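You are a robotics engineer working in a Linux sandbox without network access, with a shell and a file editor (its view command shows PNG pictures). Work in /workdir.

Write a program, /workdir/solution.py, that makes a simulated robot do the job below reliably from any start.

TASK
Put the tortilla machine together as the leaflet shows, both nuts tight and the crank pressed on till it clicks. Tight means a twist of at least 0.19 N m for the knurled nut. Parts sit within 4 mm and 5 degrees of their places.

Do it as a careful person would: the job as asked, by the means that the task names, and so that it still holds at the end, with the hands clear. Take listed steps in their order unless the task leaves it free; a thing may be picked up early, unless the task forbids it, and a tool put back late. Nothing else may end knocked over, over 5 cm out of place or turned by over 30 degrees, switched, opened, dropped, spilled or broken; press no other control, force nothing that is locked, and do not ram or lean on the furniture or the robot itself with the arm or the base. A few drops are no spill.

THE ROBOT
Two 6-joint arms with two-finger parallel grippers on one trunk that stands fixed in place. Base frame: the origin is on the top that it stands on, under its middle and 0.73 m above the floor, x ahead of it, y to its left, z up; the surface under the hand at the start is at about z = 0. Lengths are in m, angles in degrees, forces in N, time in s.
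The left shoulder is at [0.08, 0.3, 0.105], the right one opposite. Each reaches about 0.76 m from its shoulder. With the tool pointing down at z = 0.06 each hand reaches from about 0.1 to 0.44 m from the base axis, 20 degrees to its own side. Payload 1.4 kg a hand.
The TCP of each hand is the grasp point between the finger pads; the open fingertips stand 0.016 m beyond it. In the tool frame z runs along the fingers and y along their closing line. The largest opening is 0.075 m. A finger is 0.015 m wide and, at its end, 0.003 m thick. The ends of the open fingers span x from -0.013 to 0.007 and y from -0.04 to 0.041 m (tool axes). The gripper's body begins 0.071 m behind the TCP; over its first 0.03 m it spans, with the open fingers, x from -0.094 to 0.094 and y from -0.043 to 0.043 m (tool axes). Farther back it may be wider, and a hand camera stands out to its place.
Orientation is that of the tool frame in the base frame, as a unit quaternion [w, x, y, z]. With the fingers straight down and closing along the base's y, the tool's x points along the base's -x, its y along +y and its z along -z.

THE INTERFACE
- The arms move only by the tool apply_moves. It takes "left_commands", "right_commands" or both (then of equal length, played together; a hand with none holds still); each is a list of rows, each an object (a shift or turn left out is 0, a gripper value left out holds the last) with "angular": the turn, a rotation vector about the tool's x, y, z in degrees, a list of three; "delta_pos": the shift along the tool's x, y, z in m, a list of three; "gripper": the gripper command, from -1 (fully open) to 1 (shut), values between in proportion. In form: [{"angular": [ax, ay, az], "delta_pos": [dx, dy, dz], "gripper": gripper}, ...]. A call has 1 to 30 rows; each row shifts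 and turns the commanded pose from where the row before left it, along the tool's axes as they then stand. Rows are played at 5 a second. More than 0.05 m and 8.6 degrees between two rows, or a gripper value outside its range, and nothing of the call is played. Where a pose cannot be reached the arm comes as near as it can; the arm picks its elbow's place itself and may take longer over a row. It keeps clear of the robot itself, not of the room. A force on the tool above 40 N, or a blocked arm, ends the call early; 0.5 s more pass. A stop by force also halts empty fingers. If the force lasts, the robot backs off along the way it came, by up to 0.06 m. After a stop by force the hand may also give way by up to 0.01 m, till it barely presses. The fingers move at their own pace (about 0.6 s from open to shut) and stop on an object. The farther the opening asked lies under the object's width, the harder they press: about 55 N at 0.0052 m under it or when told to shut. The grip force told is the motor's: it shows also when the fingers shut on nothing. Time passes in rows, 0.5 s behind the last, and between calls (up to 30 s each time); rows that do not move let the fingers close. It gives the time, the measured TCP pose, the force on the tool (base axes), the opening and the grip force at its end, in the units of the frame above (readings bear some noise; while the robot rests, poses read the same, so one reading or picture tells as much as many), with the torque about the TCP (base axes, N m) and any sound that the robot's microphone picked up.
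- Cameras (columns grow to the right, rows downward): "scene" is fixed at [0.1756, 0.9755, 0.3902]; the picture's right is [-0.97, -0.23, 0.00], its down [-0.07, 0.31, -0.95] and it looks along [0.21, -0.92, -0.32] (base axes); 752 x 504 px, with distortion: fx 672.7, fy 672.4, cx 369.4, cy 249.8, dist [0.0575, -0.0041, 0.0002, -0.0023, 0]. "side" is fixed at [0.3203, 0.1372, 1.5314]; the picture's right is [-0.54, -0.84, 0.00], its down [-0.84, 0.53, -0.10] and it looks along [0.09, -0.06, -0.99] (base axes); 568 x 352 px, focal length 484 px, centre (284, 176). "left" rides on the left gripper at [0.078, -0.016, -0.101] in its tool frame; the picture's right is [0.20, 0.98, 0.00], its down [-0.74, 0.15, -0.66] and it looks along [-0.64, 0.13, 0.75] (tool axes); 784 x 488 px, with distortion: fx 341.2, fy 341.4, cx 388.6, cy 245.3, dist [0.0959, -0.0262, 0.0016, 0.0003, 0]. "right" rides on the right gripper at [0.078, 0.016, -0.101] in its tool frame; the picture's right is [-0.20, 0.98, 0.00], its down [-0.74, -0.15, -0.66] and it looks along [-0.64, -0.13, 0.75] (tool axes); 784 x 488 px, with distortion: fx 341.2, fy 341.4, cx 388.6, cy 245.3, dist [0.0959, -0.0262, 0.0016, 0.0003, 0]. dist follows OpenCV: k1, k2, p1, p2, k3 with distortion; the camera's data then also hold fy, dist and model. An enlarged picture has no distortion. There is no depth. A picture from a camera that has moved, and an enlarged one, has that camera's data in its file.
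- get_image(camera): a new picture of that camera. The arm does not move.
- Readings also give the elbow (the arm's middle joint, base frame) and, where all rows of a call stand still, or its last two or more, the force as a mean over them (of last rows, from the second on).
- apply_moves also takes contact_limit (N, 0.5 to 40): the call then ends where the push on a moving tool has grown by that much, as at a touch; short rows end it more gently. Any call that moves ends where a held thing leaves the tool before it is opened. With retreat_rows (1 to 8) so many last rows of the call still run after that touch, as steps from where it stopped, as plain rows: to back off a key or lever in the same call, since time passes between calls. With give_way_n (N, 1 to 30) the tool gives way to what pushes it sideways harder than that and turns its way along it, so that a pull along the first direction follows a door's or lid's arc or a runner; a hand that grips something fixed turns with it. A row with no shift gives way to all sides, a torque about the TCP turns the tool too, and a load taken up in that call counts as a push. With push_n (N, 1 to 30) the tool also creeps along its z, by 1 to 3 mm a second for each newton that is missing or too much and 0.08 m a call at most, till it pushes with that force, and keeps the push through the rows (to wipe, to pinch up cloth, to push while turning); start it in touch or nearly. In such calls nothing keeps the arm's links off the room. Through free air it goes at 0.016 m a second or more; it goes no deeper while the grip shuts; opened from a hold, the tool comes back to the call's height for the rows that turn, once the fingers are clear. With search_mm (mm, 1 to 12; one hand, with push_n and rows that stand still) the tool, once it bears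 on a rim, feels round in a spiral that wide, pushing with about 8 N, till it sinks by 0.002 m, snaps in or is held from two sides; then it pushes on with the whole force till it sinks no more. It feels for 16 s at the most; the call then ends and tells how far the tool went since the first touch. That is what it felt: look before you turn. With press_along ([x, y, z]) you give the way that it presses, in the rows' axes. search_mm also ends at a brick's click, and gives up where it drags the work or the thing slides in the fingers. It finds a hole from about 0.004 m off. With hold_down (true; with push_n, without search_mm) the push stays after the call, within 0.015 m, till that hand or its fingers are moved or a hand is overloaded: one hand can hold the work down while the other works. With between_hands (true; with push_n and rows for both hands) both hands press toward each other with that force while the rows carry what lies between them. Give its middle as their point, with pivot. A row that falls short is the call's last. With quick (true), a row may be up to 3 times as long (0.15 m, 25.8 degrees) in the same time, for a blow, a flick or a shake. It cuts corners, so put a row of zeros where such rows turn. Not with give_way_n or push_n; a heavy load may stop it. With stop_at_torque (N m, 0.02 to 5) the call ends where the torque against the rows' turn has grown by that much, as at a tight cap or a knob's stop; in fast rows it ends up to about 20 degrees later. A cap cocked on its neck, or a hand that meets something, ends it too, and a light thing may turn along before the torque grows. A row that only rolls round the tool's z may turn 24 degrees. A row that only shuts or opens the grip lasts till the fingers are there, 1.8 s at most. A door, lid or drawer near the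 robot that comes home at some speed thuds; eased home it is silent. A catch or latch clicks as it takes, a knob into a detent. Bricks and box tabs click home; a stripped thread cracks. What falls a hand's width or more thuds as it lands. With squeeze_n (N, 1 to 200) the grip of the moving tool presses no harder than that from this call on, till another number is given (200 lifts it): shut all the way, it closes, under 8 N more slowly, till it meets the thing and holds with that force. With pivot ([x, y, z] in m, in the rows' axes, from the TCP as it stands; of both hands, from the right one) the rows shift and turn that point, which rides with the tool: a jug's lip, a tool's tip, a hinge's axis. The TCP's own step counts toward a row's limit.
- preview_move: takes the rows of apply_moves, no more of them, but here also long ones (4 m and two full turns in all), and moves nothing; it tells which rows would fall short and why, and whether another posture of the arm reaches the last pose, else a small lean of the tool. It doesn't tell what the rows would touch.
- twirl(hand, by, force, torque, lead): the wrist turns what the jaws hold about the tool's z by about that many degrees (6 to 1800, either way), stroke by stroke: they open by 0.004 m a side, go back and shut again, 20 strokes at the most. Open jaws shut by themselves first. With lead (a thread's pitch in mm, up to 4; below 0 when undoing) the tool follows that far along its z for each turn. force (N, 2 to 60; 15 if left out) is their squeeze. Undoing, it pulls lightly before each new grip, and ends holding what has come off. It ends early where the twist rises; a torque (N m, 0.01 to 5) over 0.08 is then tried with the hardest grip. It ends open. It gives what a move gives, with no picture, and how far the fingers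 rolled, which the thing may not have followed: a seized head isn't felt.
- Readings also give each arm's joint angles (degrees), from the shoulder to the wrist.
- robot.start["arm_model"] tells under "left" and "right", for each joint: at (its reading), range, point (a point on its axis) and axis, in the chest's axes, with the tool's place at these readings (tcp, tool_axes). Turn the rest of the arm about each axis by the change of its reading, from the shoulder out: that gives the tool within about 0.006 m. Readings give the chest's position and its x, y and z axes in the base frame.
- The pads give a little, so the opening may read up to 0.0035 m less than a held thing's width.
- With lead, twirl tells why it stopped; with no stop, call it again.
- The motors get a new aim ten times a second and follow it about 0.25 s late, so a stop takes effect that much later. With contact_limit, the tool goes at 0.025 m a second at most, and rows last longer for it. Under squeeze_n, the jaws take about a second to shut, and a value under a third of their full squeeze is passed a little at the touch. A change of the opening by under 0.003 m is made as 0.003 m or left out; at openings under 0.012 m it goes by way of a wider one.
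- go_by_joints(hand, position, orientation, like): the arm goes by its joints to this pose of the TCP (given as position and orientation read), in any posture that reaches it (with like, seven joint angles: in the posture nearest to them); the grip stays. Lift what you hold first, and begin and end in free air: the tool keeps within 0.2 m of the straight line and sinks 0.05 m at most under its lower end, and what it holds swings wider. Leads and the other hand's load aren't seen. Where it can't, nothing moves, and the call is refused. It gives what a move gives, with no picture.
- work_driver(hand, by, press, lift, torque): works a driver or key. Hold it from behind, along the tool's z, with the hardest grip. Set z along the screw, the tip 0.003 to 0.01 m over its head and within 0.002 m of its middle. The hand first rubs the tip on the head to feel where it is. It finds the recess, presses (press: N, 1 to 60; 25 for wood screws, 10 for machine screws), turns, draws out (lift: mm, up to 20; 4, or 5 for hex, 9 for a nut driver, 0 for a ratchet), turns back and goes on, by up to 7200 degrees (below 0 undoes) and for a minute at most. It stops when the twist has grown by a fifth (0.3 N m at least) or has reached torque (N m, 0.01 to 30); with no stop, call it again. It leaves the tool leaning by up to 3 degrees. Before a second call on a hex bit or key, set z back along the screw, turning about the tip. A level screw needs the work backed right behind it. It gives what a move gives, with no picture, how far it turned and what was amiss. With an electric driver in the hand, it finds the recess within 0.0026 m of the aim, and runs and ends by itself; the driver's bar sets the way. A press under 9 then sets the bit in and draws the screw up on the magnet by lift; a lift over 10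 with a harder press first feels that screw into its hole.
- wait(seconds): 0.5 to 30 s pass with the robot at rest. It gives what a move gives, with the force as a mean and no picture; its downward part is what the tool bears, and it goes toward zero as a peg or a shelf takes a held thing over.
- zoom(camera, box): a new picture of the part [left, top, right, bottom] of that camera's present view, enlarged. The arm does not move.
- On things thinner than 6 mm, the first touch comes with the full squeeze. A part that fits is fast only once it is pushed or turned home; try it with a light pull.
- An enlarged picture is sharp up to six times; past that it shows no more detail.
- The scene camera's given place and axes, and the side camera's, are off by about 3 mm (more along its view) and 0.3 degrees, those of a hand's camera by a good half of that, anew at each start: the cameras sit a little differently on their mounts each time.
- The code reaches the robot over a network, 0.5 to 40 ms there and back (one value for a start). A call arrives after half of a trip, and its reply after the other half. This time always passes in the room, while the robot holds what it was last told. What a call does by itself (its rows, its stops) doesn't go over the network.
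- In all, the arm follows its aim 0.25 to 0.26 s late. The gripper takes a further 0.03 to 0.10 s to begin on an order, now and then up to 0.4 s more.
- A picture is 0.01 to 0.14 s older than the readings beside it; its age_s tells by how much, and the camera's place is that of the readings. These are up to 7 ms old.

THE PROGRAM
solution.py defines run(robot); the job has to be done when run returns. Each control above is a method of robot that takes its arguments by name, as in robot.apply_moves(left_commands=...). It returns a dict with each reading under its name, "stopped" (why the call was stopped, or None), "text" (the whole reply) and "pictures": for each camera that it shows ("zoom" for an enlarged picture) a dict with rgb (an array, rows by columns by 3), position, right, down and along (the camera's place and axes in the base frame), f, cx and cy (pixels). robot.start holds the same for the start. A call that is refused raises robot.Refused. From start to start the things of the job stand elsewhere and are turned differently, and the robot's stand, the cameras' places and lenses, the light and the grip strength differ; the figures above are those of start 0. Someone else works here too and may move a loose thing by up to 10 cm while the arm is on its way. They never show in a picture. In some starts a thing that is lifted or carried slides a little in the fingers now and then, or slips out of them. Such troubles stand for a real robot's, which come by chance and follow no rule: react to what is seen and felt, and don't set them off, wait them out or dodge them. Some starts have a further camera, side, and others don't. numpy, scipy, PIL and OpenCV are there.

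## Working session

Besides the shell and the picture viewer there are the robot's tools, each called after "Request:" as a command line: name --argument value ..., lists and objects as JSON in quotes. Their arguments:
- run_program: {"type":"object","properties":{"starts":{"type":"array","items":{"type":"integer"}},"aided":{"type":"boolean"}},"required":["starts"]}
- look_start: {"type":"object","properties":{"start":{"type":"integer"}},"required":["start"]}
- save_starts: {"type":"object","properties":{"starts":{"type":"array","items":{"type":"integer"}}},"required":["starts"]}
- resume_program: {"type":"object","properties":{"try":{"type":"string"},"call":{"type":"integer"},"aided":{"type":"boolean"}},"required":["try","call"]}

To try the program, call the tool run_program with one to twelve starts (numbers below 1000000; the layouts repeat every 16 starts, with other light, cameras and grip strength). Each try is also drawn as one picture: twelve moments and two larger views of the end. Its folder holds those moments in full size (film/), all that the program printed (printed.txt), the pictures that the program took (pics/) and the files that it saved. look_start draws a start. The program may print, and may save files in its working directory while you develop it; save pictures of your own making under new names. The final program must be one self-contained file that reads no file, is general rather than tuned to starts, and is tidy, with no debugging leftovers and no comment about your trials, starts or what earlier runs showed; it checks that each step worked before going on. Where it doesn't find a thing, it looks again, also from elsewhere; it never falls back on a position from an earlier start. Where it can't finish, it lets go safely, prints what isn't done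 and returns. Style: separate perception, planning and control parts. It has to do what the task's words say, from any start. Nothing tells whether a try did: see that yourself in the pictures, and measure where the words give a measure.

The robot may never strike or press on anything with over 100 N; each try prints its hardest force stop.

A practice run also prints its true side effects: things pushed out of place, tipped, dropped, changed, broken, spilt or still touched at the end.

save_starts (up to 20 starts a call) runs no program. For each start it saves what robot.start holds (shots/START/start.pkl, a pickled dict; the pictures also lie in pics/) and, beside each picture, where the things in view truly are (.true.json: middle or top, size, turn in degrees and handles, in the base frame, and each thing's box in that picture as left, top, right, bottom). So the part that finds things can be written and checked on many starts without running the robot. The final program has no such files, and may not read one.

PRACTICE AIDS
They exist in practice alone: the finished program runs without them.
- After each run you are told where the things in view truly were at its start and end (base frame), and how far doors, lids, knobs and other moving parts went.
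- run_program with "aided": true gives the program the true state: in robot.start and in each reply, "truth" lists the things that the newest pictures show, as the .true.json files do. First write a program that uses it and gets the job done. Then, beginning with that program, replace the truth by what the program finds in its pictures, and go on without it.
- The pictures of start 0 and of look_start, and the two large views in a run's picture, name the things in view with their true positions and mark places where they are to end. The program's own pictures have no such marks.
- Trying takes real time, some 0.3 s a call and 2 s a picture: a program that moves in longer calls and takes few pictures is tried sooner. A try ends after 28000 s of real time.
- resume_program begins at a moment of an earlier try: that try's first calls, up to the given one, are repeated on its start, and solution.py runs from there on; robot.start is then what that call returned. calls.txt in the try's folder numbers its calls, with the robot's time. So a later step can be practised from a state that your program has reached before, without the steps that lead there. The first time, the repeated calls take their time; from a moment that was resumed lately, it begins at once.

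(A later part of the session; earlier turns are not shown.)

```bash
cd /workdir && cat src/i_job.py
```

```text
# =============================================================================
# Control: handling single parts
# =============================================================================

class Lost(Trouble):
    """A part is not where it was believed to be."""

    def __init__(self, thing):
        super().__init__(f"the {thing.kind.name} is not where it was")
        self.thing = thing


class Worker:
    """Looks for parts, takes them and sets them into seats."""

    PARK = np.array([-30, -8, 92, 83, 90, 0.0])
    OUTLOOKS = np.array([[50, -19, 110, 85, 90, 0], [60, -8, 92, 83, 90, 0], [38, 8, 81, 84, 90, 0],
                         [20, -8, 92, 83, 90, 0], [5, 8, 81, 84, 90, 0], [-28, 8, 81, 84, 90, 0],
                         [-25, -19, 110, 85, 90, 0], [-25, -8, 92, 83, 90, 0]], float)
    MOVED, NUDGED, SLID = spread(7, 7, 2, 1, 1, 7), spread(2.5, 2.5, 0.1, 0.05, 0.05, 1), spread(5, 0.5, 5, 2, 8, 2)

    def __init__(self, robot):
        self.world = World(robot.start)
        self.sight = Sight(self.world, robot.start)
        self.hands = Hands(robot, self.world)
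        self.shunned, self.grasp, self.last_seen = set(), None, np.array([0.3, 0.0, 0.0])

    @property
    def frame(self):
        return self.world.all(FRAME)[0]

    def load(self, hand):
        return next((thing for thing in self.world.things if thing.parent is self.world.tools[hand]), None)

    # --- moving and looking ---

    def go(self, hand, q, opening=None):
        """Brings a hand to joint angles by a free way, with the other hand parked."""
        for name, goal in ((other_hand(hand), self.PARK), (hand, q)):
            if stride(self.hands.wish[name], goal) > (MM if name == hand else 40 * MM):
                wanted = opening if name == hand else None
                space = Space(self.world, name, self.load(name))
                path = space.path(self.hands.wish[name], goal, max(wanted or 0, self.world.tools[name].opening))
                self.hands.travel(name, path, wanted)

    def look(self, hand, thing=None, slack=None):
        """Takes a picture; tells whether it shows the thing where it is believed to be, or within the slack."""
        view = self.sight.view(hand, self.hands.picture(hand))
        found = self.sight.track_all(hand, view, thing, slack)
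        return found is not None and found.taken

    def shot(self, hand, q):
        self.go(hand, q, 0.0)
        picture = self.hands.picture(hand)
        self.sight.calibrate(hand, picture)
        view = self.sight.view(hand, picture)
        self.sight.track_all(hand, view)
        return Shot(self.sight, hand, view)

    def survey(self):
        """Looks over the whole table and finds the frame and the parts."""
        for hand, tool in self.world.tools.items():
            self.hands.travel(hand, [np.r_[tool.q[0], -2, 88, 82, 90, 0], self.PARK], 0.0)
        self.sight.discover_missing([self.shot(hand, q) for hand in HANDS for q in self.OUTLOOKS])

    # --- taking ---

    def approach(self, thing, seat, grips=None):
        """Brings a hand near a thing and makes sure where it lies; returns the grasp."""
        for _ in range(4):
            grasp = choose_grasp(self.world, thing, seat, grips, self.shunned)
            if grasp is None:
                return None
            tool, planned = self.world.tools[grasp.hand], self.world.between(self.frame, thing)[0]
            self.go(grasp.hand, tool.joints_at(grasp.poses(tool, thing)[2]), grasp.opening)
            if not self.look(grasp.hand, thing, self.MOVED):
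                raise Lost(thing)
            length, angle = gap(planned, self.world.between(self.frame, thing)[0])
            if length < 4 * MM and angle < 6:
                break
        self.hands.glide(grasp.hand, grasp.poses(tool, thing)[1])
        if not self.look(grasp.hand, thing, self.MOVED):
            raise Lost(thing)
        return grasp

    def take(self, thing, grasp):
        """Grips a thing from near by and lifts it."""
        world, hands, hand = self.world, self.hands, grasp.hand
        tool = world.tools[hand]
        hands.settle(hand, grasp.poses(tool, thing)[1], MM, 1)
        hands.glide(hand, grasp.poses(tool, thing)[0], 4 * MM)
        hands.settle(hand, grasp.poses(tool, thing)[0], MM, 1)
        if thing.kind in self.sight.stands:
            world.attach(self.sight.stands[thing.kind], None)
        lifted = grasp.poses(tool, thing)[3]
        excess = hands.set_fingers(hand, 0.0) - grasp.grip.width
        if not -4 * MM < excess < 2 * MM:
            self.let_go(hand, grasp)
            raise Lost(thing)
        off = to_twist(inverse(tool.pose) @ thing.pose @ grasp.grip.place) * [1, 0, 1, 0, 1, 0]
        world.reset(thing, from_twist(off) @ inverse(grasp.grip.place),
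                    grasp.in_part_axes(spread(0.8, 0.3, 0.8, 1.2, 1.2, 1.2)), tool)
        world.loosen(tool, Tool.REST)
        for other in world.things:
            if other.parent is None and other is not self.frame and gap(other.pose, tool.pose)[0] < 0.3:
                world.loosen(other, in_level_axes(other.pose, self.NUDGED))
        hands.glide(hand, lifted, 5 * MM)
        self.check_hold(thing, grasp)

    def check_hold(self, thing, grasp):
        """Looks how the thing now sits in the fingers."""
        self.world.loosen(thing, grasp.in_part_axes(spread(0.3, 0.05, 0.3, 0.2, 0.4, 0.2)))
        if not self.look(grasp.hand, thing, grasp.in_part_axes(self.SLID)):
            raise Lost(thing)

    # --- setting down ---

    def goal(self, thing, seat, grasp, height):
        """The tool's pose at which the thing held is that far from its seat."""
        return seat.pose(self.frame, grasp.variant, height) @ inverse(thing.place)

    def line_up(self, thing, seat, grasp, height):
        """Brings the thing held before its seat, looking and correcting until it is in line."""
        for _ in range(3):
            self.hands.settle(grasp.hand, self.goal(thing, seat, grasp, height), 0.8 * MM, 2)
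            self.check_hold(thing, grasp)
            if mismatch(thing.kind, thing.pose, seat.pose(self.frame, grasp.variant, height)) < 2 * MM:
                break

    def lower(self, thing, seat, grasp, start, end):
        """Moves the thing held toward its seat; returns the height at which it came to rest."""
        tool, way = self.world.tools[grasp.hand], self.frame.pose[:3, :3] @ seat.way_out
        count = int(np.ceil((start - end) / (5 * MM)))
        for height in np.linspace(start, end, count + 1)[1:]:
            goal = self.goal(thing, seat, grasp, height)
            self.hands.glide(grasp.hand, goal, 2.5 * MM, pressing=True)
            lag = (tool.pose[:3, 3] - goal[:3, 3]) @ way
            if lag > 2.8 * MM:
                break
        return height + lag

    def wiggle(self, thing, seat, grasp, height):
        """Presses lightly and circles until the thing sinks; tells whether it did."""
        tool, way = self.world.tools[grasp.hand], self.frame.pose[:3, :3] @ unit(seat.way_out)
        first_axis = unit(np.cross(way, [1, 0.3, 0.2]))
        pressed = self.goal(thing, seat, grasp, height - 4 * MM)
        for radius in (1.3 * MM, 2.3 * MM, 3.3 * MM):
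            turns = [turn(*angle * way)[:3, :3] for angle in range(0, 361, 36)]
            ring = [pose(radius * axes @ first_axis) @ pressed for axes in turns]
            self.hands.play(grasp.hand, tool.joints_at(np.array(ring + [pressed])), pressing=True)
            if (tool.pose[:3, 3] - pressed[:3, 3]) @ way < 2 * MM:
                return True
        return False

    def insert(self, thing, seat, grasp):
        """Brings the thing held into its seat."""
        tool = self.world.tools[grasp.hand]
        self.go(grasp.hand, tool.joints_at(self.goal(thing, seat, grasp, seat.stops[0])))
        self.check_hold(thing, grasp)
        for _ in range(3):
            self.line_up(thing, seat, grasp, seat.stops[-1])
            height = self.lower(thing, seat, grasp, seat.stops[-1], grasp.release - MM)
            for _ in range(3):
                if height < grasp.release + 2 * MM or not self.wiggle(thing, seat, grasp, height):
                    break
                height = self.lower(thing, seat, grasp, height - 2 * MM, grasp.release - MM)
            self.hands.relax(grasp.hand)
            self.check_hold(thing, grasp)
            if mismatch(thing.kind, thing.pose, seat.pose(self.frame, grasp.variant, grasp.release)) < 3.5 * MM:
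                return
            self.hands.glide(grasp.hand, self.goal(thing, seat, grasp, seat.stops[-1]), 4 * MM)
        raise Trouble(f"the {seat.name} does not go in")

    def let_go(self, hand, grasp):
        """Opens the fingers a little and draws the hand back."""
        tool, thing = self.world.tools[hand], self.load(hand)
        if thing is not None:
            self.world.attach(thing, self.frame)
            self.world.loosen(thing, spread(1, 1, 1 + grasp.release / MM, 1.5, 1.5, 1.5))
        self.hands.set_fingers(hand, grasp.grip.width + 4 * MM)
        self.world.loosen(tool, Tool.REST)
        back = leaned(tool, np.array([tool.pose @ shift(z=-step * MM) for step in (6, 12, 18, 25, 32)]), tool.pose[:3, 3], 12)
        self.hands.play(hand, tool.joints_at(back))

    def bring(self, thing, seat):
        """Takes a thing and leaves it in a seat; tells whether there was a way to do so."""
        grasp = self.approach(thing, seat)
        if grasp is not None:
            self.grasp = grasp
            self.take(thing, grasp)
            self.leave(thing, seat, grasp)
        return grasp is not None

    def leave(self, thing, seat, grasp):
        self.insert(thing, seat, grasp)
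        self.let_go(grasp.hand, grasp)
        thing.place = shift(z=-grasp.release * seat.way_out[2]) @ thing.place
        if not self.look(grasp.hand, thing, spread(2, 2, 3, 3, 3, 3)):
            raise Lost(thing)

    def search(self, near):
        """Looks for what is missing, first from where a point is seen best, then from everywhere."""
        shots, views = [], sorted(((hand, q) for hand in HANDS for q in self.OUTLOOKS),
                                  key=lambda view: self.sight.blindness(*view, near))
        for group, reach in ((views[:3], 0.16), (views[3:7], 0.3), (views[7:], 1.0)):
            for hand, q in sorted(group, key=lambda view: (view[0], view[1][0])):
                if Space(self.world, hand, alone=True).room(q, 0.0) > 10 * MM:
                    shots.append(self.shot(hand, q))
            self.sight.discover_missing(shots, [np.clip([c - reach, c + reach], *ends) for c, ends in zip(near, TABLE)])
            if not self.sight.missing():
                return


def other_hand(hand):
    return HANDS[hand == HANDS[0]]


def mismatch(kind, place, wanted):
    """How far the farthest corner of a part is from where it is wanted."""
    corners = kind.shape.corners
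    return np.linalg.norm(carry(nearest_twin(kind, place, wanted), corners) - carry(wanted, corners), axis=1).max()


# =============================================================================
# Control: the leaflet's steps
# =============================================================================

class Job(Worker):
    """Puts the machine together step by step, and tries a step again when it goes wrong."""

    PITCH, TIGHT = 1.0 * MM, 0.38

    def __init__(self, robot):
        super().__init__(robot)
        self.seats = leaflet()

    def spare_part(self, seat):
        """The part, not yet built in, that is easiest to bring to a seat."""
        used = [other.part for other in self.seats]
        if all(thing in used for thing in self.world.all(seat.kind)):
            self.search(self.last_seen)
        things = [thing for thing in self.world.all(seat.kind) if thing not in used]
        if not things:
            raise Trouble(f"no {seat.name} is to be seen")
        grasps = [choose_grasp(self.world, thing, seat) for thing in things]
        return min(((np.inf if grasp is None else grasp.cost, thing) for grasp, thing in zip(grasps, things)), key=first)

    def sits(self, thing, seat):
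        """Whether a part has got into its seat, or on from there toward its home."""
        place = self.world.between(self.frame, thing)[0]
        if thing.kind is CRANK:
            place = nearest_twin(WHITE, place, seat.place)
        way = np.linspace(0, 1, 30)
        start = pose(seat.way_out * seat.early * (seat.way_out[2] < 1)) @ seat.place
        return min(mismatch(thing.kind, place, blend(start, seat.home, share)) for share in way) < 3.8 * MM

    def fit(self, seat):
        cost, thing = self.spare_part(seat)
        if not self.sits(thing, seat):
            if cost > 9 and seat.kind is not GUARD:
                self.bring(thing, lay_by(self.world, thing))
            if not self.bring(thing, seat):
                raise Trouble(f"the {seat.name} cannot be gripped where it lies")
        if not self.sits(thing, seat):
            raise Trouble(f"the {seat.name} does not sit right")
        seat.part = thing

    def screw_down(self, seat):
        """Runs a nut down its stud in strokes, and tightens it in short ones until the twist is enough."""
        nut, hands = seat.part, self.hands
        hand, grip, arc = choose_stroke(self.world, nut)
        tool, opening = self.world.tools[hand], grip.width + 7 * MM
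        if len(arc) < 6:
            raise Trouble("there is no room to turn the nut")

        def joints(angles, sink=0.0):
            base = shift(*nut.pose[:3, 3]) @ turn(z=heading(nut.pose))
            return tool.joints_at(np.array([shift(z=-sink) @ base @ turn(z=angle) @ grip.place for angle in angles]))

        start = upright(nut.pose, nut.pose[2, 3]) @ turn(z=arc[0]) @ grip.place
        self.go(hand, tool.joints_at(leaned(tool, start[None] @ shift(z=-22 * MM), start[:3, 3], 12)[0]), opening)
        if not self.look(hand, nut, spread(1, 1, 2, 2, 2, 0.1)):
            raise Lost(nut)
        hands.glide(hand, tool.pose_at(joints(arc[:1])[0]), 5 * MM)
        for stroke in range(40):
            height = (self.world.between(self.frame, nut)[0] - seat.home)[2, 3]
            for part in [arc[::2]] if height > 1.4 * MM else np.array_split(arc, len(arc) // 6):
                rows = [hands.finger_row(0.0)] * int(part[0] == arc[0]) + hands.rows(hand, joints(part, 0.8 * MM), quick=True)
                hands.send(hand, rows + [{}], quick=True)
                if hands.reply[hand + "_wrist_torque"][2] > self.TIGHT and height < 2.5 * MM:
                    hands.relax(hand)
                    self.let_go(hand, Grasp(hand, grip, None, 0.0, 0.0))
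                    return
            nut.place = shift(z=-min(self.PITCH * np.ptp(arc) / 360, max(height, 0))) @ nut.place
            hands.send(hand, [hands.finger_row(opening)] + hands.rows(hand, joints(np.r_[arc[::-3], arc[0]]), quick=True) + [{}],
                       quick=True)
            hands.resume_from_reading(hand, 0.4)
            self.world.loosen(nut, spread(0.05, 0.05, 0.4, 0.1, 0.1, 0.01))
            if stroke % 3 == 2 and not self.look(hand, nut, spread(1, 1, 2, 2, 2, 0.1)):
                raise Lost(nut)
        raise Trouble("the nut does not get tight")

    def push(self, thing, seat, point, direction, force):
        """Pushes a part toward its home with the shut fingers, until it resists with that force."""
        variant = inverse(seat.home) @ pose(seat.home[:3, 3], self.world.between(self.frame, thing)[0][:3, :3])
        home = Seat(seat.name, seat.kind, seat.home, (10,), way_out=-direction, variants=[(variant, 0.0)])
        grasp = self.approach(thing, home, pokes(thing.kind, point, direction))
        if grasp is None:
            raise Trouble(f"there is no room to push the {seat.name}")
        tool, way = self.world.tools[grasp.hand], self.frame.pose[:3, :3] @ direction
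        start, end = thing.pose @ grasp.grip.place, home.pose(self.frame, variant) @ grasp.grip.place
        self.hands.settle(grasp.hand, pose(-4 * MM * way) @ start, MM, 1)
        self.hands.glide(grasp.hand, pose(-2 * MM * way) @ end, 4 * MM, pressing=True)
        for depth in np.arange(2, 30, 2) * MM:
            self.hands.glide(grasp.hand, pose(depth * way) @ end, 2 * MM, pressing=True)
            self.felt(grasp.hand, depth, (tool.pose[:3, 3] - end[:3, 3]) @ way)
            if -way @ self.hands.reply[grasp.hand + "_contact_force"] > force:
                break
        reached = (tool.pose[:3, 3] - end[:3, 3]) @ way
        thing.place = pose(direction * min(reached, 0)) @ seat.home @ variant
        self.world.loosen(thing, spread(2, 2, 1, 1, 1, 1))
        self.hands.glide(grasp.hand, pose(-5 * MM * way) @ tool.pose, 4 * MM)
        self.hands.glide(grasp.hand, leaned(tool, tool.pose[None] @ shift(z=-25 * MM), tool.pose[:3, 3], 12)[0])
        if not self.look(grasp.hand, thing, spread(5, 5, 2, 3, 3, 3)):
            raise Lost(thing)

    def felt(self, *a):
        pass

    def step(self, seat):
        if seat.part is None:
            self.fit(seat)
        if seat.kind is NUT:
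            self.screw_down(seat)
        elif seat.kind is SLIDE:
            self.push(seat.part, seat, (-61.8, 0, 17), EX, 7)

    def recover(self, trouble):
        """Gets the hands free after something went wrong."""
        for hand, tool in self.world.tools.items():
            thing = self.load(hand)
            if thing is None:
                continue
            if self.hands.set_fingers(hand, 0.0) < self.grasp.grip.width - 4 * MM or self.grasp.grip.width < 5 * MM and isinstance(trouble, Lost):
                self.last_seen = thing.pose[:3, 3]
                self.world.forget(thing)
            else:
                self.shunned.add((hand, self.grasp.grip))
                spot = lay_by(self.world, thing)
                grasp = choose_put(self.world, thing, spot, self.grasp)
                self.leave(thing, spot, grasp)
        if isinstance(trouble, Lost) and trouble.thing in self.world.things:
            self.last_seen = trouble.thing.pose[:3, 3]
            self.world.forget(trouble.thing)
            for seat in self.seats:
                seat.part = None if seat.part is trouble.thing else seat.part

    def complete(self, seat):
        """Carries out one step; tells whether it got done."""
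        trouble = None
        for _ in range(8):
            try:
                if trouble is not None:
                    self.recover(trouble)
                self.step(seat)
                return True
            except Trouble as new_trouble:
                trouble = new_trouble
                print(f"{seat.name}: {trouble}")
        return False
```

```bash
cd /workdir && cat src/h_control.py
```

```text
# =============================================================================
# Control: moving the hands and taking pictures
# =============================================================================

class Trouble(Exception):
    """A step went wrong; it may be tried again."""


class Hands:
    """Sends rows to the robot and keeps the world up to date with its readings."""

    FRICTION = np.array([0.25, 0.28, 0.18, 0.22, 0.28, 0.28])
    DITHER, FULL_OPENING = 0.5, 0.075

    def __init__(self, robot, world):
        self.robot, self.world, self.reply = robot, world, robot.start
        self.aim = {hand: read_pose(robot.start, hand) for hand in HANDS}
        self.wish = {hand: world.tools[hand].q for hand in HANDS}
        self.lead = {hand: np.zeros(6) for hand in HANDS}

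    def call(self, control, **arguments):
        try:
            self.reply = getattr(self.robot, control)(**arguments)
        except self.robot.Refused as refusal:
            raise Trouble(f"the robot refused a move ({refusal})") from refusal
        self.world.follow_reply(self.reply)
        return self.reply

    def resume_from_reading(self, hand, share=1.0):
        """Shifts the belief about the commanded pose toward where the arm has come to rest."""
        self.wish[hand] = self.world.tools[hand].q
        self.aim[hand] = blend(self.aim[hand], forward(hand, self.wish[hand] + self.lead[hand]), share)

    def rows(self, hand, joints, lead=True, quick=False):
        """Rows through those joint angles, each joint led by as much as its friction holds it back."""
        if slack(np.array(joints)).min() < -2:
            raise Trouble("a pose is out of reach")
        rows = []
        for q in joints:
            self.lead[hand] = lead * np.clip(self.lead[hand] + 2 * (q - self.wish[hand]), -self.FRICTION, self.FRICTION)
            self.wish[hand], start, goal = q, self.aim[hand], forward(hand, q + self.lead[hand])
            length, angle = gap(start, goal)
            for share in np.linspace(0, 1, 2 + int(max(length / 0.045, angle / (24 if quick else 8))))[1:]:
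                step = to_twist(inverse(self.aim[hand]) @ blend(start, goal, share))
                self.aim[hand] = self.aim[hand] @ from_twist(step)
                rows.append({"delta_pos": step[:3].tolist(), "angular": np.degrees(step[3:]).tolist()})
        return rows

    def finger_row(self, opening):
        return {"gripper": float(np.clip(1 - 2 * opening / self.FULL_OPENING, -1, 1))}

    def send(self, hand, rows, **options):
        for first in range(0, len(rows), 30):
            stopped = self.call("apply_moves", **{hand + "_commands": rows[first:first + 30]}, **options)["stopped"]
            if stopped:
                self.lead[hand] = np.zeros(6)
                self.resume_from_reading(hand)
                raise Trouble(f"the {hand} hand was stopped ({stopped})")

    def play(self, hand, joints, opening=None, pressing=False, lead=True):
        """Moves through joint angles; unless it presses on something, an error that is left is made up for later."""
        rows = self.rows(hand, joints, lead)
        if opening is not None:
            rows[0].update(self.finger_row(opening))
        self.send(hand, rows)
        if not pressing:
            astray = gap(forward(hand, self.wish[hand]), forward(hand, self.world.tools[hand].q))[0]
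            self.resume_from_reading(hand, 0.4 if astray < 2 * MM else 0.9)

    def travel(self, hand, path, opening=None, pace=34 * MM):
        """Follows a path of joint angles, starting and ending gently."""
        joints = []
        for a, b in zip([self.wish[hand], *path], path):
            count = int(stride(a, b) / pace) + 3
            shares = np.cumsum(np.minimum(np.minimum(np.arange(count) + 1, count - np.arange(count)), 3))
            joints += [a + share / shares[-1] * (b - a) for share in shares]
        self.play(hand, joints, opening)

    def glide(self, hand, goal, pace=8 * MM, **options):
        """Moves the tool along a straight line to a true pose."""
        tool = self.world.tools[hand]
        start = tool.pose_at(self.wish[hand])
        length, angle = gap(start, goal)
        shares = np.linspace(0, 1, 2 + int(max(length, angle * 2 * MM) / pace))[1:]
        self.play(hand, tool.joints_at(np.array([blend(start, goal, share) for share in shares])), **options)

    def settle(self, hand, goal, within=0.5 * MM, tries=3):
        """Brings the tool to a true pose exactly; a fading dither frees the joints of their friction."""
        tool = self.world.tools[hand]
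        if gap(tool.pose, goal)[0] > 5 * MM:
            self.glide(hand, goal)
        for _ in range(tries):
            length, angle = gap(tool.pose, goal)
            if length < within and angle < 0.4:
                break
            dither = self.DITHER * np.linspace(1, 0, 7) * (-1) ** np.arange(7)
            self.play(hand, tool.joints_at(goal) + dither[:, None] * [1, 1, -1, 1, 1, 1], lead=False)

    def relax(self, hand):
        """Takes back the part of the command that only presses."""
        self.play(hand, [self.world.tools[hand].q] * 2, lead=False)

    def set_fingers(self, hand, opening):
        """Opens or shuts the fingers and returns the opening that they come to."""
        self.send(hand, [self.finger_row(opening), {}])
        return self.reply[hand + "_opening"]

    def picture(self, hand):
        picture = self.robot.get_image(camera=hand)["pictures"][hand]
        self.world.follow_picture(hand, picture)
        return picture
```

```bash
cd /workdir && cat src/g_plan.py
```

```text
# =============================================================================
# Planning: clearance and paths
# =============================================================================

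JOINT_LEVERS = np.array([5.5, 5.5, 5.5, 4.5, 4.0, 4.0]) * MM
AMPLE = 12 * MM


def stride(a, b):
    """About how far the hand travels between two sets of joint angles."""
    return np.linalg.norm((a - b) * JOINT_LEVERS, axis=-1)


def skin(shape, edge_count, spot_count):
    return np.vstack([points[::max(1, len(points) // count)]
                      for points, count in ((shape.points, edge_count), (shape.spots, spot_count))])


FINGERS = skin(Shape(gripper_shape(0.02).solids[1:4]), 130, 50) + [0, 0.01, 0]
PALM = skin(Shape([box((-94, 10), (-60, 60), (-78, -49)), box((-95, -15), (-29, 29), (-166, -78)),
                   box((72, 98), (-31, 31), (-124, -95)), box((-15, 72), (-14, 14), (-135, -108))]), 260, 160)
WRIST_PARTS = skin(Shape([box((-30, 74), (-35, 35), (-35, 35)), box((44, 104), (-30, 30), (-35, 100))]), 60, 20)

TRUNK = Shape([turned(2, [(0, 60), (50, 60), (108, 44)], sides=12),
               tapered([((-22, 22), (-22, 22), 108), ((-190, -146), (-22, 22), 450)])], spacing=0.1)
ARM_FOOT = Shape([turned(2, [(0, 62), (160, 62)], sides=12)], spacing=0.1)


def hand_points(opening):
    """Points on the gripper in the tool's axes, and the extra room that each is given."""
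    finger = FINGERS - [0, opening / 2, 0]
    return np.vstack([finger, finger * [1, -1, 1], PALM]), np.r_[np.zeros(2 * len(finger)), np.full(len(PALM), 3 * MM)]


def overreach(points):
    """How far points stand out toward the back of the table, where the leaflet leans and towels hang."""
    limit = np.where((points[:, 2] > 0.22) & (points[:, 1] < 0.1), 0.49, 0.51 + 0.3 * points[:, 2])
    return np.max(points[:, 0] - limit)


class Space:
    """Tells how much room a hand, and what it holds, has among the known things."""

    def __init__(self, world, hand, load=None, without=(), alone=False):
        self.tool = world.tools[hand]
        self.load = np.zeros((0, 3)) if load is None else carry(load.place, skin(load.kind.shape, 300, 100))
        things = [(thing.kind.shape, thing.pose) for thing in world.things if thing is not load and thing not in without]
        things += [(gripper_at(75), tool.pose) for tool in world.tools.values() if tool is not self.tool and not alone]
        things += [(TRUNK, np.eye(4))] + [(ARM_FOOT, shift(*arm_base(name)[:2])) for name in HANDS]
        self.things = [(shape, inverse(place), carry(place, shape.centre)) for shape, place in things]

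    def points(self, q, opening):
        frames = arm_frames(self.tool.hand, self.tool.true_joints(q))
        points, margins = hand_points(opening)
        points = np.vstack([carry(frames[-1] @ self.tool.place, np.vstack([points, self.load])),
                            carry(frames[2], WRIST_PARTS)]) + self.tool.offset
        return points, np.r_[margins, np.zeros(len(self.load)), np.full(len(WRIST_PARTS), 5 * MM)]

    def room(self, q, opening, enough=-1.0):
        """The least clearance, up to AMPLE; the search ends once it is under enough."""
        points, margins = self.points(q, opening)
        least = min(AMPLE, np.min(points[:, 2] - margins))
        low, high = points.min(axis=0), points.max(axis=0)
        for shape, back, middle in self.things:
            if least < enough:
                break
            if np.linalg.norm(middle - np.clip(middle, low, high)) < shape.radius + AMPLE:
                local = carry(back, points)
                near = np.all(np.abs(local - shape.centre) < shape.half_size + least + 5 * MM, axis=1)
                if near.any():
                    least = min(least, np.min(-shape.depth(local[near]) - margins[near]))
        return least

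    def overreach(self, q):
        return overreach(self.points(q, 0.04)[0])

    def path(self, start, goal, opening):
        """Joint angles to pass through from start to goal, found in a roadmap of raised postures."""
        ends = [(q, self.room(q, opening) - MM) for q in (start, goal)]
        farthest = max(self.overreach(start), self.overreach(goal), 0) + 12 * MM

        def free(q):
            need = min(AMPLE - MM, *(room + 0.2 * stride(q, end) for end, room in ends))
            return self.room(q, opening, need) >= need and self.overreach(q) < farthest

        def passable(a, b):
            shares = np.linspace(0, 1, 2 + int(stride(a, b) / (7 * MM)))[1:-1]
            return all(free(a + share * (b - a)) for share in DICE.permutation(shares))

        nodes, verdicts = [start, goal], {}
        for size in (0.4, 0.7, 1.0, 1.0, 1.4, 1.4, 2.0):
            lengths = stride(np.array(nodes)[:, None], np.array(nodes)) + 0.03
            for _ in range(80):
                for (i, j), good in verdicts.items():
                    lengths[i, j] = lengths[j, i] = lengths[i, j] * good
                before = dijkstra(lengths, indices=1, return_predecessors=True)[1]
                route = [0]
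                while before[route[-1]] >= 0:
                    route.append(before[route[-1]])
                if len(route) == 1:
                    break
                for i, j in zip(route, route[1:]):
                    if (i, j) not in verdicts:
                        verdicts[i, j] = passable(nodes[i], nodes[j])
                    if not verdicts[i, j]:
                        break
                else:
                    return [nodes[k] for k in route[1:]]
            samples = (start + DICE.uniform(-0.3, 1.3, (40, 1)).clip(0, 1) * (goal - start)
                       + size * DICE.normal((0, -12, 0, -3, 0, 0), (9, 10, 12, 12, 7, 10), (40, 6)))
            nodes += [q for q in samples if slack(q) > 3 and free(q)][:14]
        raise Trouble(f"no free way for the {self.tool.hand} hand")


# =============================================================================
# Planning: grips
# =============================================================================

class Grip:
    """The tool's pose in a part's axes, and the part's width there."""

    def __init__(self, place, width, cost):
        self.place, self.width, self.cost = place, width, cost


def pinches(point, across, width, depth, cost=0.0):
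    """Grips from all sides on a point (mm), closing along a direction, the tips that far past the point."""
    across = unit(across)
    aside = unit(np.cross(across, EY if abs(across[1]) < 0.9 else EX))
    for sign, angle in itertools.product(SIDES, range(0, 360, 10)):
        axes = np.c_[aside, sign * across, np.cross(aside, sign * across)]
        yield Grip(pose(np.array(point) * MM, axes) @ turn(y=angle) @ at(2, 0, depth - 15.5), width * MM, cost)


def round_pinches(point, axis, width, depth, cost=0.0):
    for angle in range(0, 180, 12):
        yield from pinches(point, turn(*angle * np.eye(3)[axis])[:3, 0], width, depth, cost)


def clear_of_part(kind, grip, opening, room):
    points, margins = hand_points(opening)
    points = carry(grip.place, points)
    near = np.all(np.abs(points - kind.shape.centre) < kind.shape.half_size + 4 * MM, axis=1)
    return np.min(-kind.shape.depth(points[near]) - margins[near], initial=1) > room


@functools.lru_cache(maxsize=None)
def grips_of(kind):
    sets = {
        "roller": lambda: [round_pinches((0, 5, 0), 1, 46, 11), round_pinches((0, 5, 0), 1, 46, 6, 0.6)],
        "bearing bar": lambda: [pinches((x, 0, 22.8), EY, 18, depth, abs(x) / 20 + (8 - depth) / 5)
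                                for x in (0, -14, 14, -36, 36) for depth in (8, 5)],
        "nut": lambda: [round_pinches((0, 0, 10), 2, 24.8, 5)],
        "gear guard": lambda: [pinches((x, -4, 96.8), EY, 12, depth, abs(x) / 60 + (16 - depth) / 8)
                               for x in (-36, -24, 24, 36) for depth in (16, 11, 7)]
        + [pinches((x, 0, z), EY, 4, 5, 0.6) for x in (-45, 45) for z in (80, 68, 56)],
        "hopper": lambda: [pinches((0, side * 49.55, 44), EY, 3, 9, 0.3) for side in SIDES]
        + [pinches((side * 35.4, y, 44), EX, 3, 9, abs(y) / 30) for side in SIDES for y in (0, -18, 18)],
        "lid": lambda: [round_pinches((0, 0, 29.5), 2, 25.4, 8)],
        "slide": lambda: [pinches((-59, 0, 21), EY, 38.4, 7), pinches((-59, 0, 22), EX, 5.8, 9)],
        "crank": lambda: [round_pinches((0, -11, 0), 1, 20.1, 5), round_pinches((52.2, -44, 0), 1, 20, 5, 1.0)],
    }
    return [grip for grip in itertools.chain(*sets["roller" if kind in (WHITE, BLUE) else kind.name]())
            if clear_of_part(kind, grip, grip.width + 4 * MM, 0.8 * MM)]


def pokes(kind, point, direction):
    """Poses of the shut fingers, in a part's axes, whose tips push on a point (mm) in a direction."""
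    aside = unit(np.cross(direction, EZ if abs(direction[2]) < 0.9 else EX))
    straight = pose(rotation=np.c_[aside, np.cross(direction, aside), direction])
    tips, grips = hand_points(0.0)[0], []
    for slant, bearing, roll in itertools.product((20, 35, 47, 58, 68), range(0, 360, 20), range(0, 360, 30)):
        place = straight @ turn(z=bearing) @ turn(y=slant) @ turn(z=roll - bearing)
        points = carry(place, tips)
        foremost = points[(points @ direction > np.max(points[tips[:, 2] > 0] @ direction) - MM) & (tips[:, 2] > 0)]
        grip = Grip(pose(np.array(point) * MM - foremost.mean(axis=0)) @ place, 0.0, (slant / 45) ** 2)
        if clear_of_part(kind, grip, 0.0, -1.2 * MM):
            grips.append(grip)
    return grips


class Seat:
    """Where a part goes in the machine's axes, and how it gets there.

    It comes in against way_out, halts for a look at each of the stops, and may be let go early.
    The variants are the poses that count as the same, each with its cost.
    """

    def __init__(self, name, kind, place, stops, way_out=EZ, early=0.0, variants=None, home=(0, 0, 0)):
        self.name, self.kind, self.place = name, kind, place
        self.stops, self.way_out, self.early = np.array(stops) * MM, np.array(way_out, float), early * MM
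        self.variants = variants or [(same, 0.0) for same in kind.same]
        self.home, self.part = at(*home) @ place, None

    def pose(self, frame, variant, height=0.0):
        return frame.pose @ pose(self.way_out * height) @ self.place @ variant


def leaned(tool, poses, pivot, most):
    """The poses, tipped outward about a point by as little as brings them into reach."""
    axis, out = unit(np.cross(pivot - arm_base(tool.hand), EZ)), poses.copy()
    for angle in np.linspace(most, 0, 5):
        tipped = pose(pivot) @ turn(*angle * axis) @ pose(-pivot) @ poses
        good = slack(tool.joints_at(tipped)) > 3
        out[good] = tipped[good]
    return out


def posture_costs(tool, poses):
    """Joint angles for tool poses, and a cost for nearness to the joints' limits and for leaning."""
    q = tool.joints_at(poses)
    margin = slack(q)
    lean = np.degrees(np.arccos(np.clip(-poses[..., 2, 2], -1, 1)))
    camera_height = (poses @ [0.097, 0, -0.095, 1])[..., 2]
    cost = (lean / 45) ** 2 + 2 * ramp(margin, 14, 2) ** 2 + 2 * ramp(q[..., 2], 45, 15) ** 2
    return q, np.where((margin > 2) & (camera_height > 12 * MM) & (lean < 85), cost, np.inf)


def crowding(room, least=0.7 * MM):
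    return np.inf if room < least else 3 * ramp(room, 7 * MM, 0) ** 2 + 3 * ramp(room, 2.5 * MM, 0)


class Grasp:
    """A hand and a grip with which a part can be taken and brought to a seat."""

    NEAR, BACK, LIFT, SPARE = 16 * MM, 45 * MM, 28 * MM, 14 * MM

    def __init__(self, hand, grip, variant, release, cost):
        self.hand, self.grip, self.variant, self.release, self.cost = hand, grip, variant, release, cost

    @property
    def opening(self):
        return self.grip.width and self.grip.width + self.SPARE

    def poses(self, tool, thing):
        return taking_poses(tool, thing.pose, self.grip.place[None])[0]

    def in_part_axes(self, cov):
        """A covariance given about the tool's axes, in those of the part held."""
        return adjoint(self.grip.place) @ cov @ adjoint(self.grip.place).T


def taking_poses(tool, part, places):
    """For each grip, the tool's poses on the part, near it, back from it for a look, and with the part lifted."""
    tools, origin = part @ places, part[:3, 3]
    return np.stack([tools, leaned(tool, tools @ shift(z=-Grasp.NEAR), origin, 4),
                     leaned(tool, tools @ shift(z=-Grasp.BACK), tools[0, :3, 3], 16),
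                     leaned(tool, shift(z=Grasp.LIFT) @ tools, origin + Grasp.LIFT * EZ, 8)], axis=1)


def taking_cost(space, grip, joints):
    cost = 0.0
    for q in joints[:3]:
        cost = max(cost, crowding(space.room(q, grip.width and grip.width + Grasp.SPARE, 0)))
        if cost == np.inf:
            return cost
    return cost + ramp(max(space.overreach(q) for q in joints[[0, 3]]), 0, 0.1) * 6


def leaving_cost(space, seat, grip, tool):
    """The cost of letting go at the seat, and how far short of it that has to be."""
    best, hover = (np.inf, 0.0), space.tool.joints_at(pose(seat.way_out * seat.stops[0]) @ tool)
    if space.room(hover, grip.width, 3 * MM) < 3 * MM:
        return best
    for release in np.arange(0, seat.early + 0.1 * MM, 1.5 * MM):
        there = pose(seat.way_out * release) @ tool
        poses = np.array([there, pose(seat.way_out * 8 * MM) @ there, there @ shift(z=-10 * MM), there @ shift(z=-25 * MM)])
        cost = 0.0
        for q in space.tool.joints_at(poses):
            cost = max(cost, crowding(space.room(q, grip.width + 4 * MM, 0)) if slack(q) > 0 else np.inf)
            if cost == np.inf:
                break
        best = min(best, (cost + release / (4 * MM), release))
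        if cost < 0.4:
            break
    return best


def choose_grasp(world, thing, seat, grips=None, shunned=()):
    """The cheapest way to take a thing where it lies and bring it to a seat, or None."""
    grips, frame = grips or grips_of(thing.kind), world.all(FRAME)[0]
    places, own = np.array([grip.place for grip in grips]), np.array([grip.cost for grip in grips])
    options, spaces, taking = [], {}, {}
    for hand, tool in world.tools.items():
        spaces[hand] = Space(world, hand, without=[thing], alone=True)
        taking[hand], costs = posture_costs(tool, taking_poses(tool, thing.pose, places))
        costs = own + np.maximum(costs[:, 0], 0.5 * costs.max(axis=1)) + [3 * ((hand, grip) in shunned) for grip in grips]
        usable = np.flatnonzero(np.isfinite(costs))
        for variant, extra in seat.variants:
            goals = np.array([seat.pose(frame, variant, height) for height in (0, seat.stops[0])])
            totals = costs[usable] + extra + posture_costs(tool, goals @ places[usable, None])[1].max(axis=1)
            options += [(total, hand, k, variant) for total, k in zip(totals, usable) if np.isfinite(total)]
    best, taken, tests = Grasp(None, None, None, 0.0, np.inf), {}, 0
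    for total, hand, k, variant in sorted(options, key=first):
        if total > best.cost or tests > (500 if best.hand else 2500):
            break
        if (hand, k) not in taken:
            taken[hand, k] = taking_cost(spaces[hand], grips[k], taking[hand][k])
            tests += 1
        total += taken[hand, k]
        if total < best.cost:
            extra, release = leaving_cost(spaces[hand], seat, grips[k], seat.pose(frame, variant) @ grips[k].place)
            tests += 1
            if total + extra < best.cost:
                best = Grasp(hand, grips[k], variant, release, total + extra)
    return best if best.hand else None


def choose_put(world, thing, seat, grasp):
    """The cheapest way to leave a thing that is already held at a seat, or None."""
    frame, tool, hold = world.all(FRAME)[0], world.tools[grasp.hand], inverse(thing.place)
    space, options = Space(world, grasp.hand, without=[thing], alone=True), []
    for variant, extra in seat.variants:
        goals = np.array([seat.pose(frame, variant, height) for height in (0, seat.stops[0])]) @ hold
        cost = extra + posture_costs(tool, goals)[1].max()
        if np.isfinite(cost):
            extra, release = leaving_cost(space, seat, grasp.grip, goals[0])
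            options.append(Grasp(grasp.hand, grasp.grip, variant, release, cost + extra))
    return min((option for option in options if np.isfinite(option.cost)), key=lambda option: option.cost, default=None)


def widest_arc(space, nut, grip):
    """The turns of a nut's pose (degrees, clockwise) over the widest arc that a hand can follow in that grip."""
    angles = np.arange(180, -180, -6)
    joints = space.tool.joints_at(np.array([nut @ turn(z=angle) @ grip.place for angle in angles]))
    good = np.array([slack(q) > 5 and space.room(q, grip.width + 6 * MM, 0) > 0.5 * MM for q in joints])
    runs = [list(run) for fine, run in itertools.groupby(range(2 * len(angles)), lambda k: good[k % len(angles)]) if fine]
    return 180 - 6 * np.array(max(runs, key=len, default=[])[:29])


def choose_stroke(world, nut):
    """The hand, the grip and the arc for turning a nut that stands on its stud."""
    options = []
    for hand, lean in itertools.product(HANDS, (14, 22, 30)):
        grip = Grip(at(z=10) @ turn(y=180 - lean) @ at(2, 0, -10.5), 24.8 * MM, lean / 3)
        arc = widest_arc(Space(world, hand, without=[nut], alone=True), upright(nut.pose, nut.pose[2, 3]), grip)
        options.append((grip.cost - 6 * len(arc), hand, grip, arc))
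    return min(options, key=first)[1:]


def lay_by(world, thing):
    """A seat on the bare table where a part can be set down, best as it will lie in the machine."""
    frame, kind, spots = world.all(FRAME)[0], thing.kind, []
    others = [(other.kind.shape, inverse(other.pose)) for other in world.things if other is not thing]
    for x, y in itertools.product(np.arange(0.15, 0.47, 0.03), np.arange(-0.2, 0.21, 0.05)):
        for yaw in range(-180, 180, 30):
            place = shift(x, y) @ turn(z=yaw) @ kind.rests[0]
            points = carry(place, skin(kind.shape, 40, 20)) * [1, 1, 0] + [0, 0, 4 * MM]
            if all(shape.depth(carry(back, points)).max() < -18 * MM for shape, back in others):
                askew = min(gap(turn(z=yaw), same)[1] for same in kind.same) if kind is not NUT else 0
                spots.append((inverse(frame.pose) @ place, askew / 20 + 8 * abs(x - 0.18)))
    return Seat("free spot", kind, np.eye(4), (16,), variants=sorted(spots, key=lambda spot: spot[1])[:90])


def spins(axis, angles, cost):
    return [(turn(*angle * np.eye(3)[axis]), cost(angle)) for angle in angles]


def leaflet():
    """The seats in the leaflet's order; nuts, slide and crank are first set down short of their homes."""
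    rolled = spins(1, range(-180, 180, 15), lambda angle: min(abs(angle) / 6, 5))
    turned_nut = spins(2, range(0, 360, 15), lambda angle: 0.0)
    swung = spins(1, range(-30, 211, 15), lambda angle: abs(angle - 90) / 90)
    return [Seat("white roller", WHITE, at(SLOT_X, 0, AXLE_Z), (58, 31), variants=rolled),
            Seat("blue roller", BLUE, at(-SLOT_X, 0, AXLE_Z), (58, 31), early=7.5, variants=rolled),
            *(Seat("bearing bar", BAR, at(0, side * WALL_Y, WALL_TOP - 18.9), (34, 22.5), early=4.5) for side in SIDES),
            *(Seat("nut", NUT, at(0, side * WALL_Y, BAR_TOP + 6.4), (17, 7), variants=turned_nut, home=-6.4 * EZ)
              for side in SIDES),
            Seat("gear guard", GUARD, at(0, 95.1, 11.8), (52, 41.5), early=13.5),
            Seat("hopper", HOPPER, at(0, 0, BAR_TOP - 8), (26, 11.5)),
            Seat("lid", LID, at(0, 0, BAR_TOP + 36.2), (22, 11)),
            Seat("slide", SLIDE, at(-50, 0, 11.8), (80, 68), way_out=(-1, 0, 0.12), early=12, home=46.7 * EX),
            Seat("crank", CRANK, at(SLOT_X, -81, AXLE_Z), (34, 24), way_out=-EY, early=9, variants=swung, home=0 * EY)]
```

Request:
run_program --starts '[8]'

```text
start 8: the program ran to its end; ended at 1125 s after 683 calls; force stops 0; side effects: tm hopper is still touched; picture: runs/019_start8/film.png
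truly, at the start (base frame, m): tortilla machine frame middle [0.325, 0.045, 0.062], turned -90.0 degrees; white roller middle [0.375, 0.353, 0.035], turned -180.0 degrees; blue roller middle [0.295, 0.364, 0.035], turned -180.0 degrees; bearing bar middle [0.44, 0.24, 0.022], turned -90.0 degrees; bearing bar middle [0.44, 0.188, 0.022], turned -90.0 degrees; gear guard middle [0.469, 0.385, 0.058], turned 0.0 degrees; dough hopper middle [0.475, -0.177, 0.034], turned -95.0 degrees; hopper lid middle [0.506, -0.371, 0.025], turned -35.0 degrees; tortilla slide middle [0.349, -0.159, 0.023], turned -95.0 degrees; knurled nut middle [0.345, 0.2, 0.016], turned -90.0 degrees; knurled nut middle [0.289, 0.2, 0.016], turned -90.0 degrees; machine crank middle [0.338, -0.316, 0.018], turned -5.0 degrees; parts board middle [0.38, 0.315, 0.02], turned -90.0 degrees; parts board middle [0.399, -0.239, 0.004], turned -95.0 degrees; tortilla machine leaflet middle [0.625, 0.3, 0.133], turned -90.0 degrees; glass cloth middle [0.665, -0.192, 0.151], its own corners [[0.763, -0.255, 0.049], [0.587, -0.117, 0.047], [0.576, -0.129, 0.05], [0.745, -0.27, 0.05]], 13% lying open
truly, at the end (base frame, m): tortilla machine frame middle [0.325, 0.045, 0.062], turned -90.0 degrees; white roller middle [0.349, 0.027, 0.08], turned 180.0 degrees; blue roller middle [0.302, 0.037, 0.08], turned 180.0 degrees; bearing bar middle [0.326, 0.102, 0.099], turned -90.0 degrees; bearing bar middle [0.325, -0.034, 0.099], turned -86.0 degrees; gear guard middle [0.324, 0.125, 0.062], turned -90.0 degrees; dough hopper middle [0.182, -0.106, 0.039], turned -89.0 degrees; hopper lid middle [0.506, -0.371, 0.025], turned -35.0 degrees; tortilla slide middle [0.349, -0.159, 0.023], turned -95.0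 degrees; knurled nut middle [0.325, 0.101, 0.12], turned -96.0 degrees; knurled nut middle [0.325, -0.035, 0.12], turned -103.0 degrees; machine crank middle [0.338, -0.316, 0.018], turned -5.0 degrees; parts board middle [0.399, -0.239, 0.004], turned -95.0 degrees; parts board middle [0.371, 0.314, 0.02], turned -89.0 degrees; tortilla machine leaflet middle [0.625, 0.3, 0.133], turned -90.0 degrees
truly, parts that move: second towel arm turns from 0 (shut) to 122 (open) degrees: 77 at the start, 77 to 77 on the way, 77 at the end; lowest towel arm turns from 0 (shut) to 122 (open) degrees: 42 at the start, 42 to 42 on the way, 42 at the end
hopper: the hopper does not go in
hopper: the free spot does not go in
hopper: the free spot does not go in
hopper: the free spot does not go in
hopper: the free spot does not go in
hopper: the free spot does not go in
hopper: the free spot does not go in
hopper: the free spot does not go in
```

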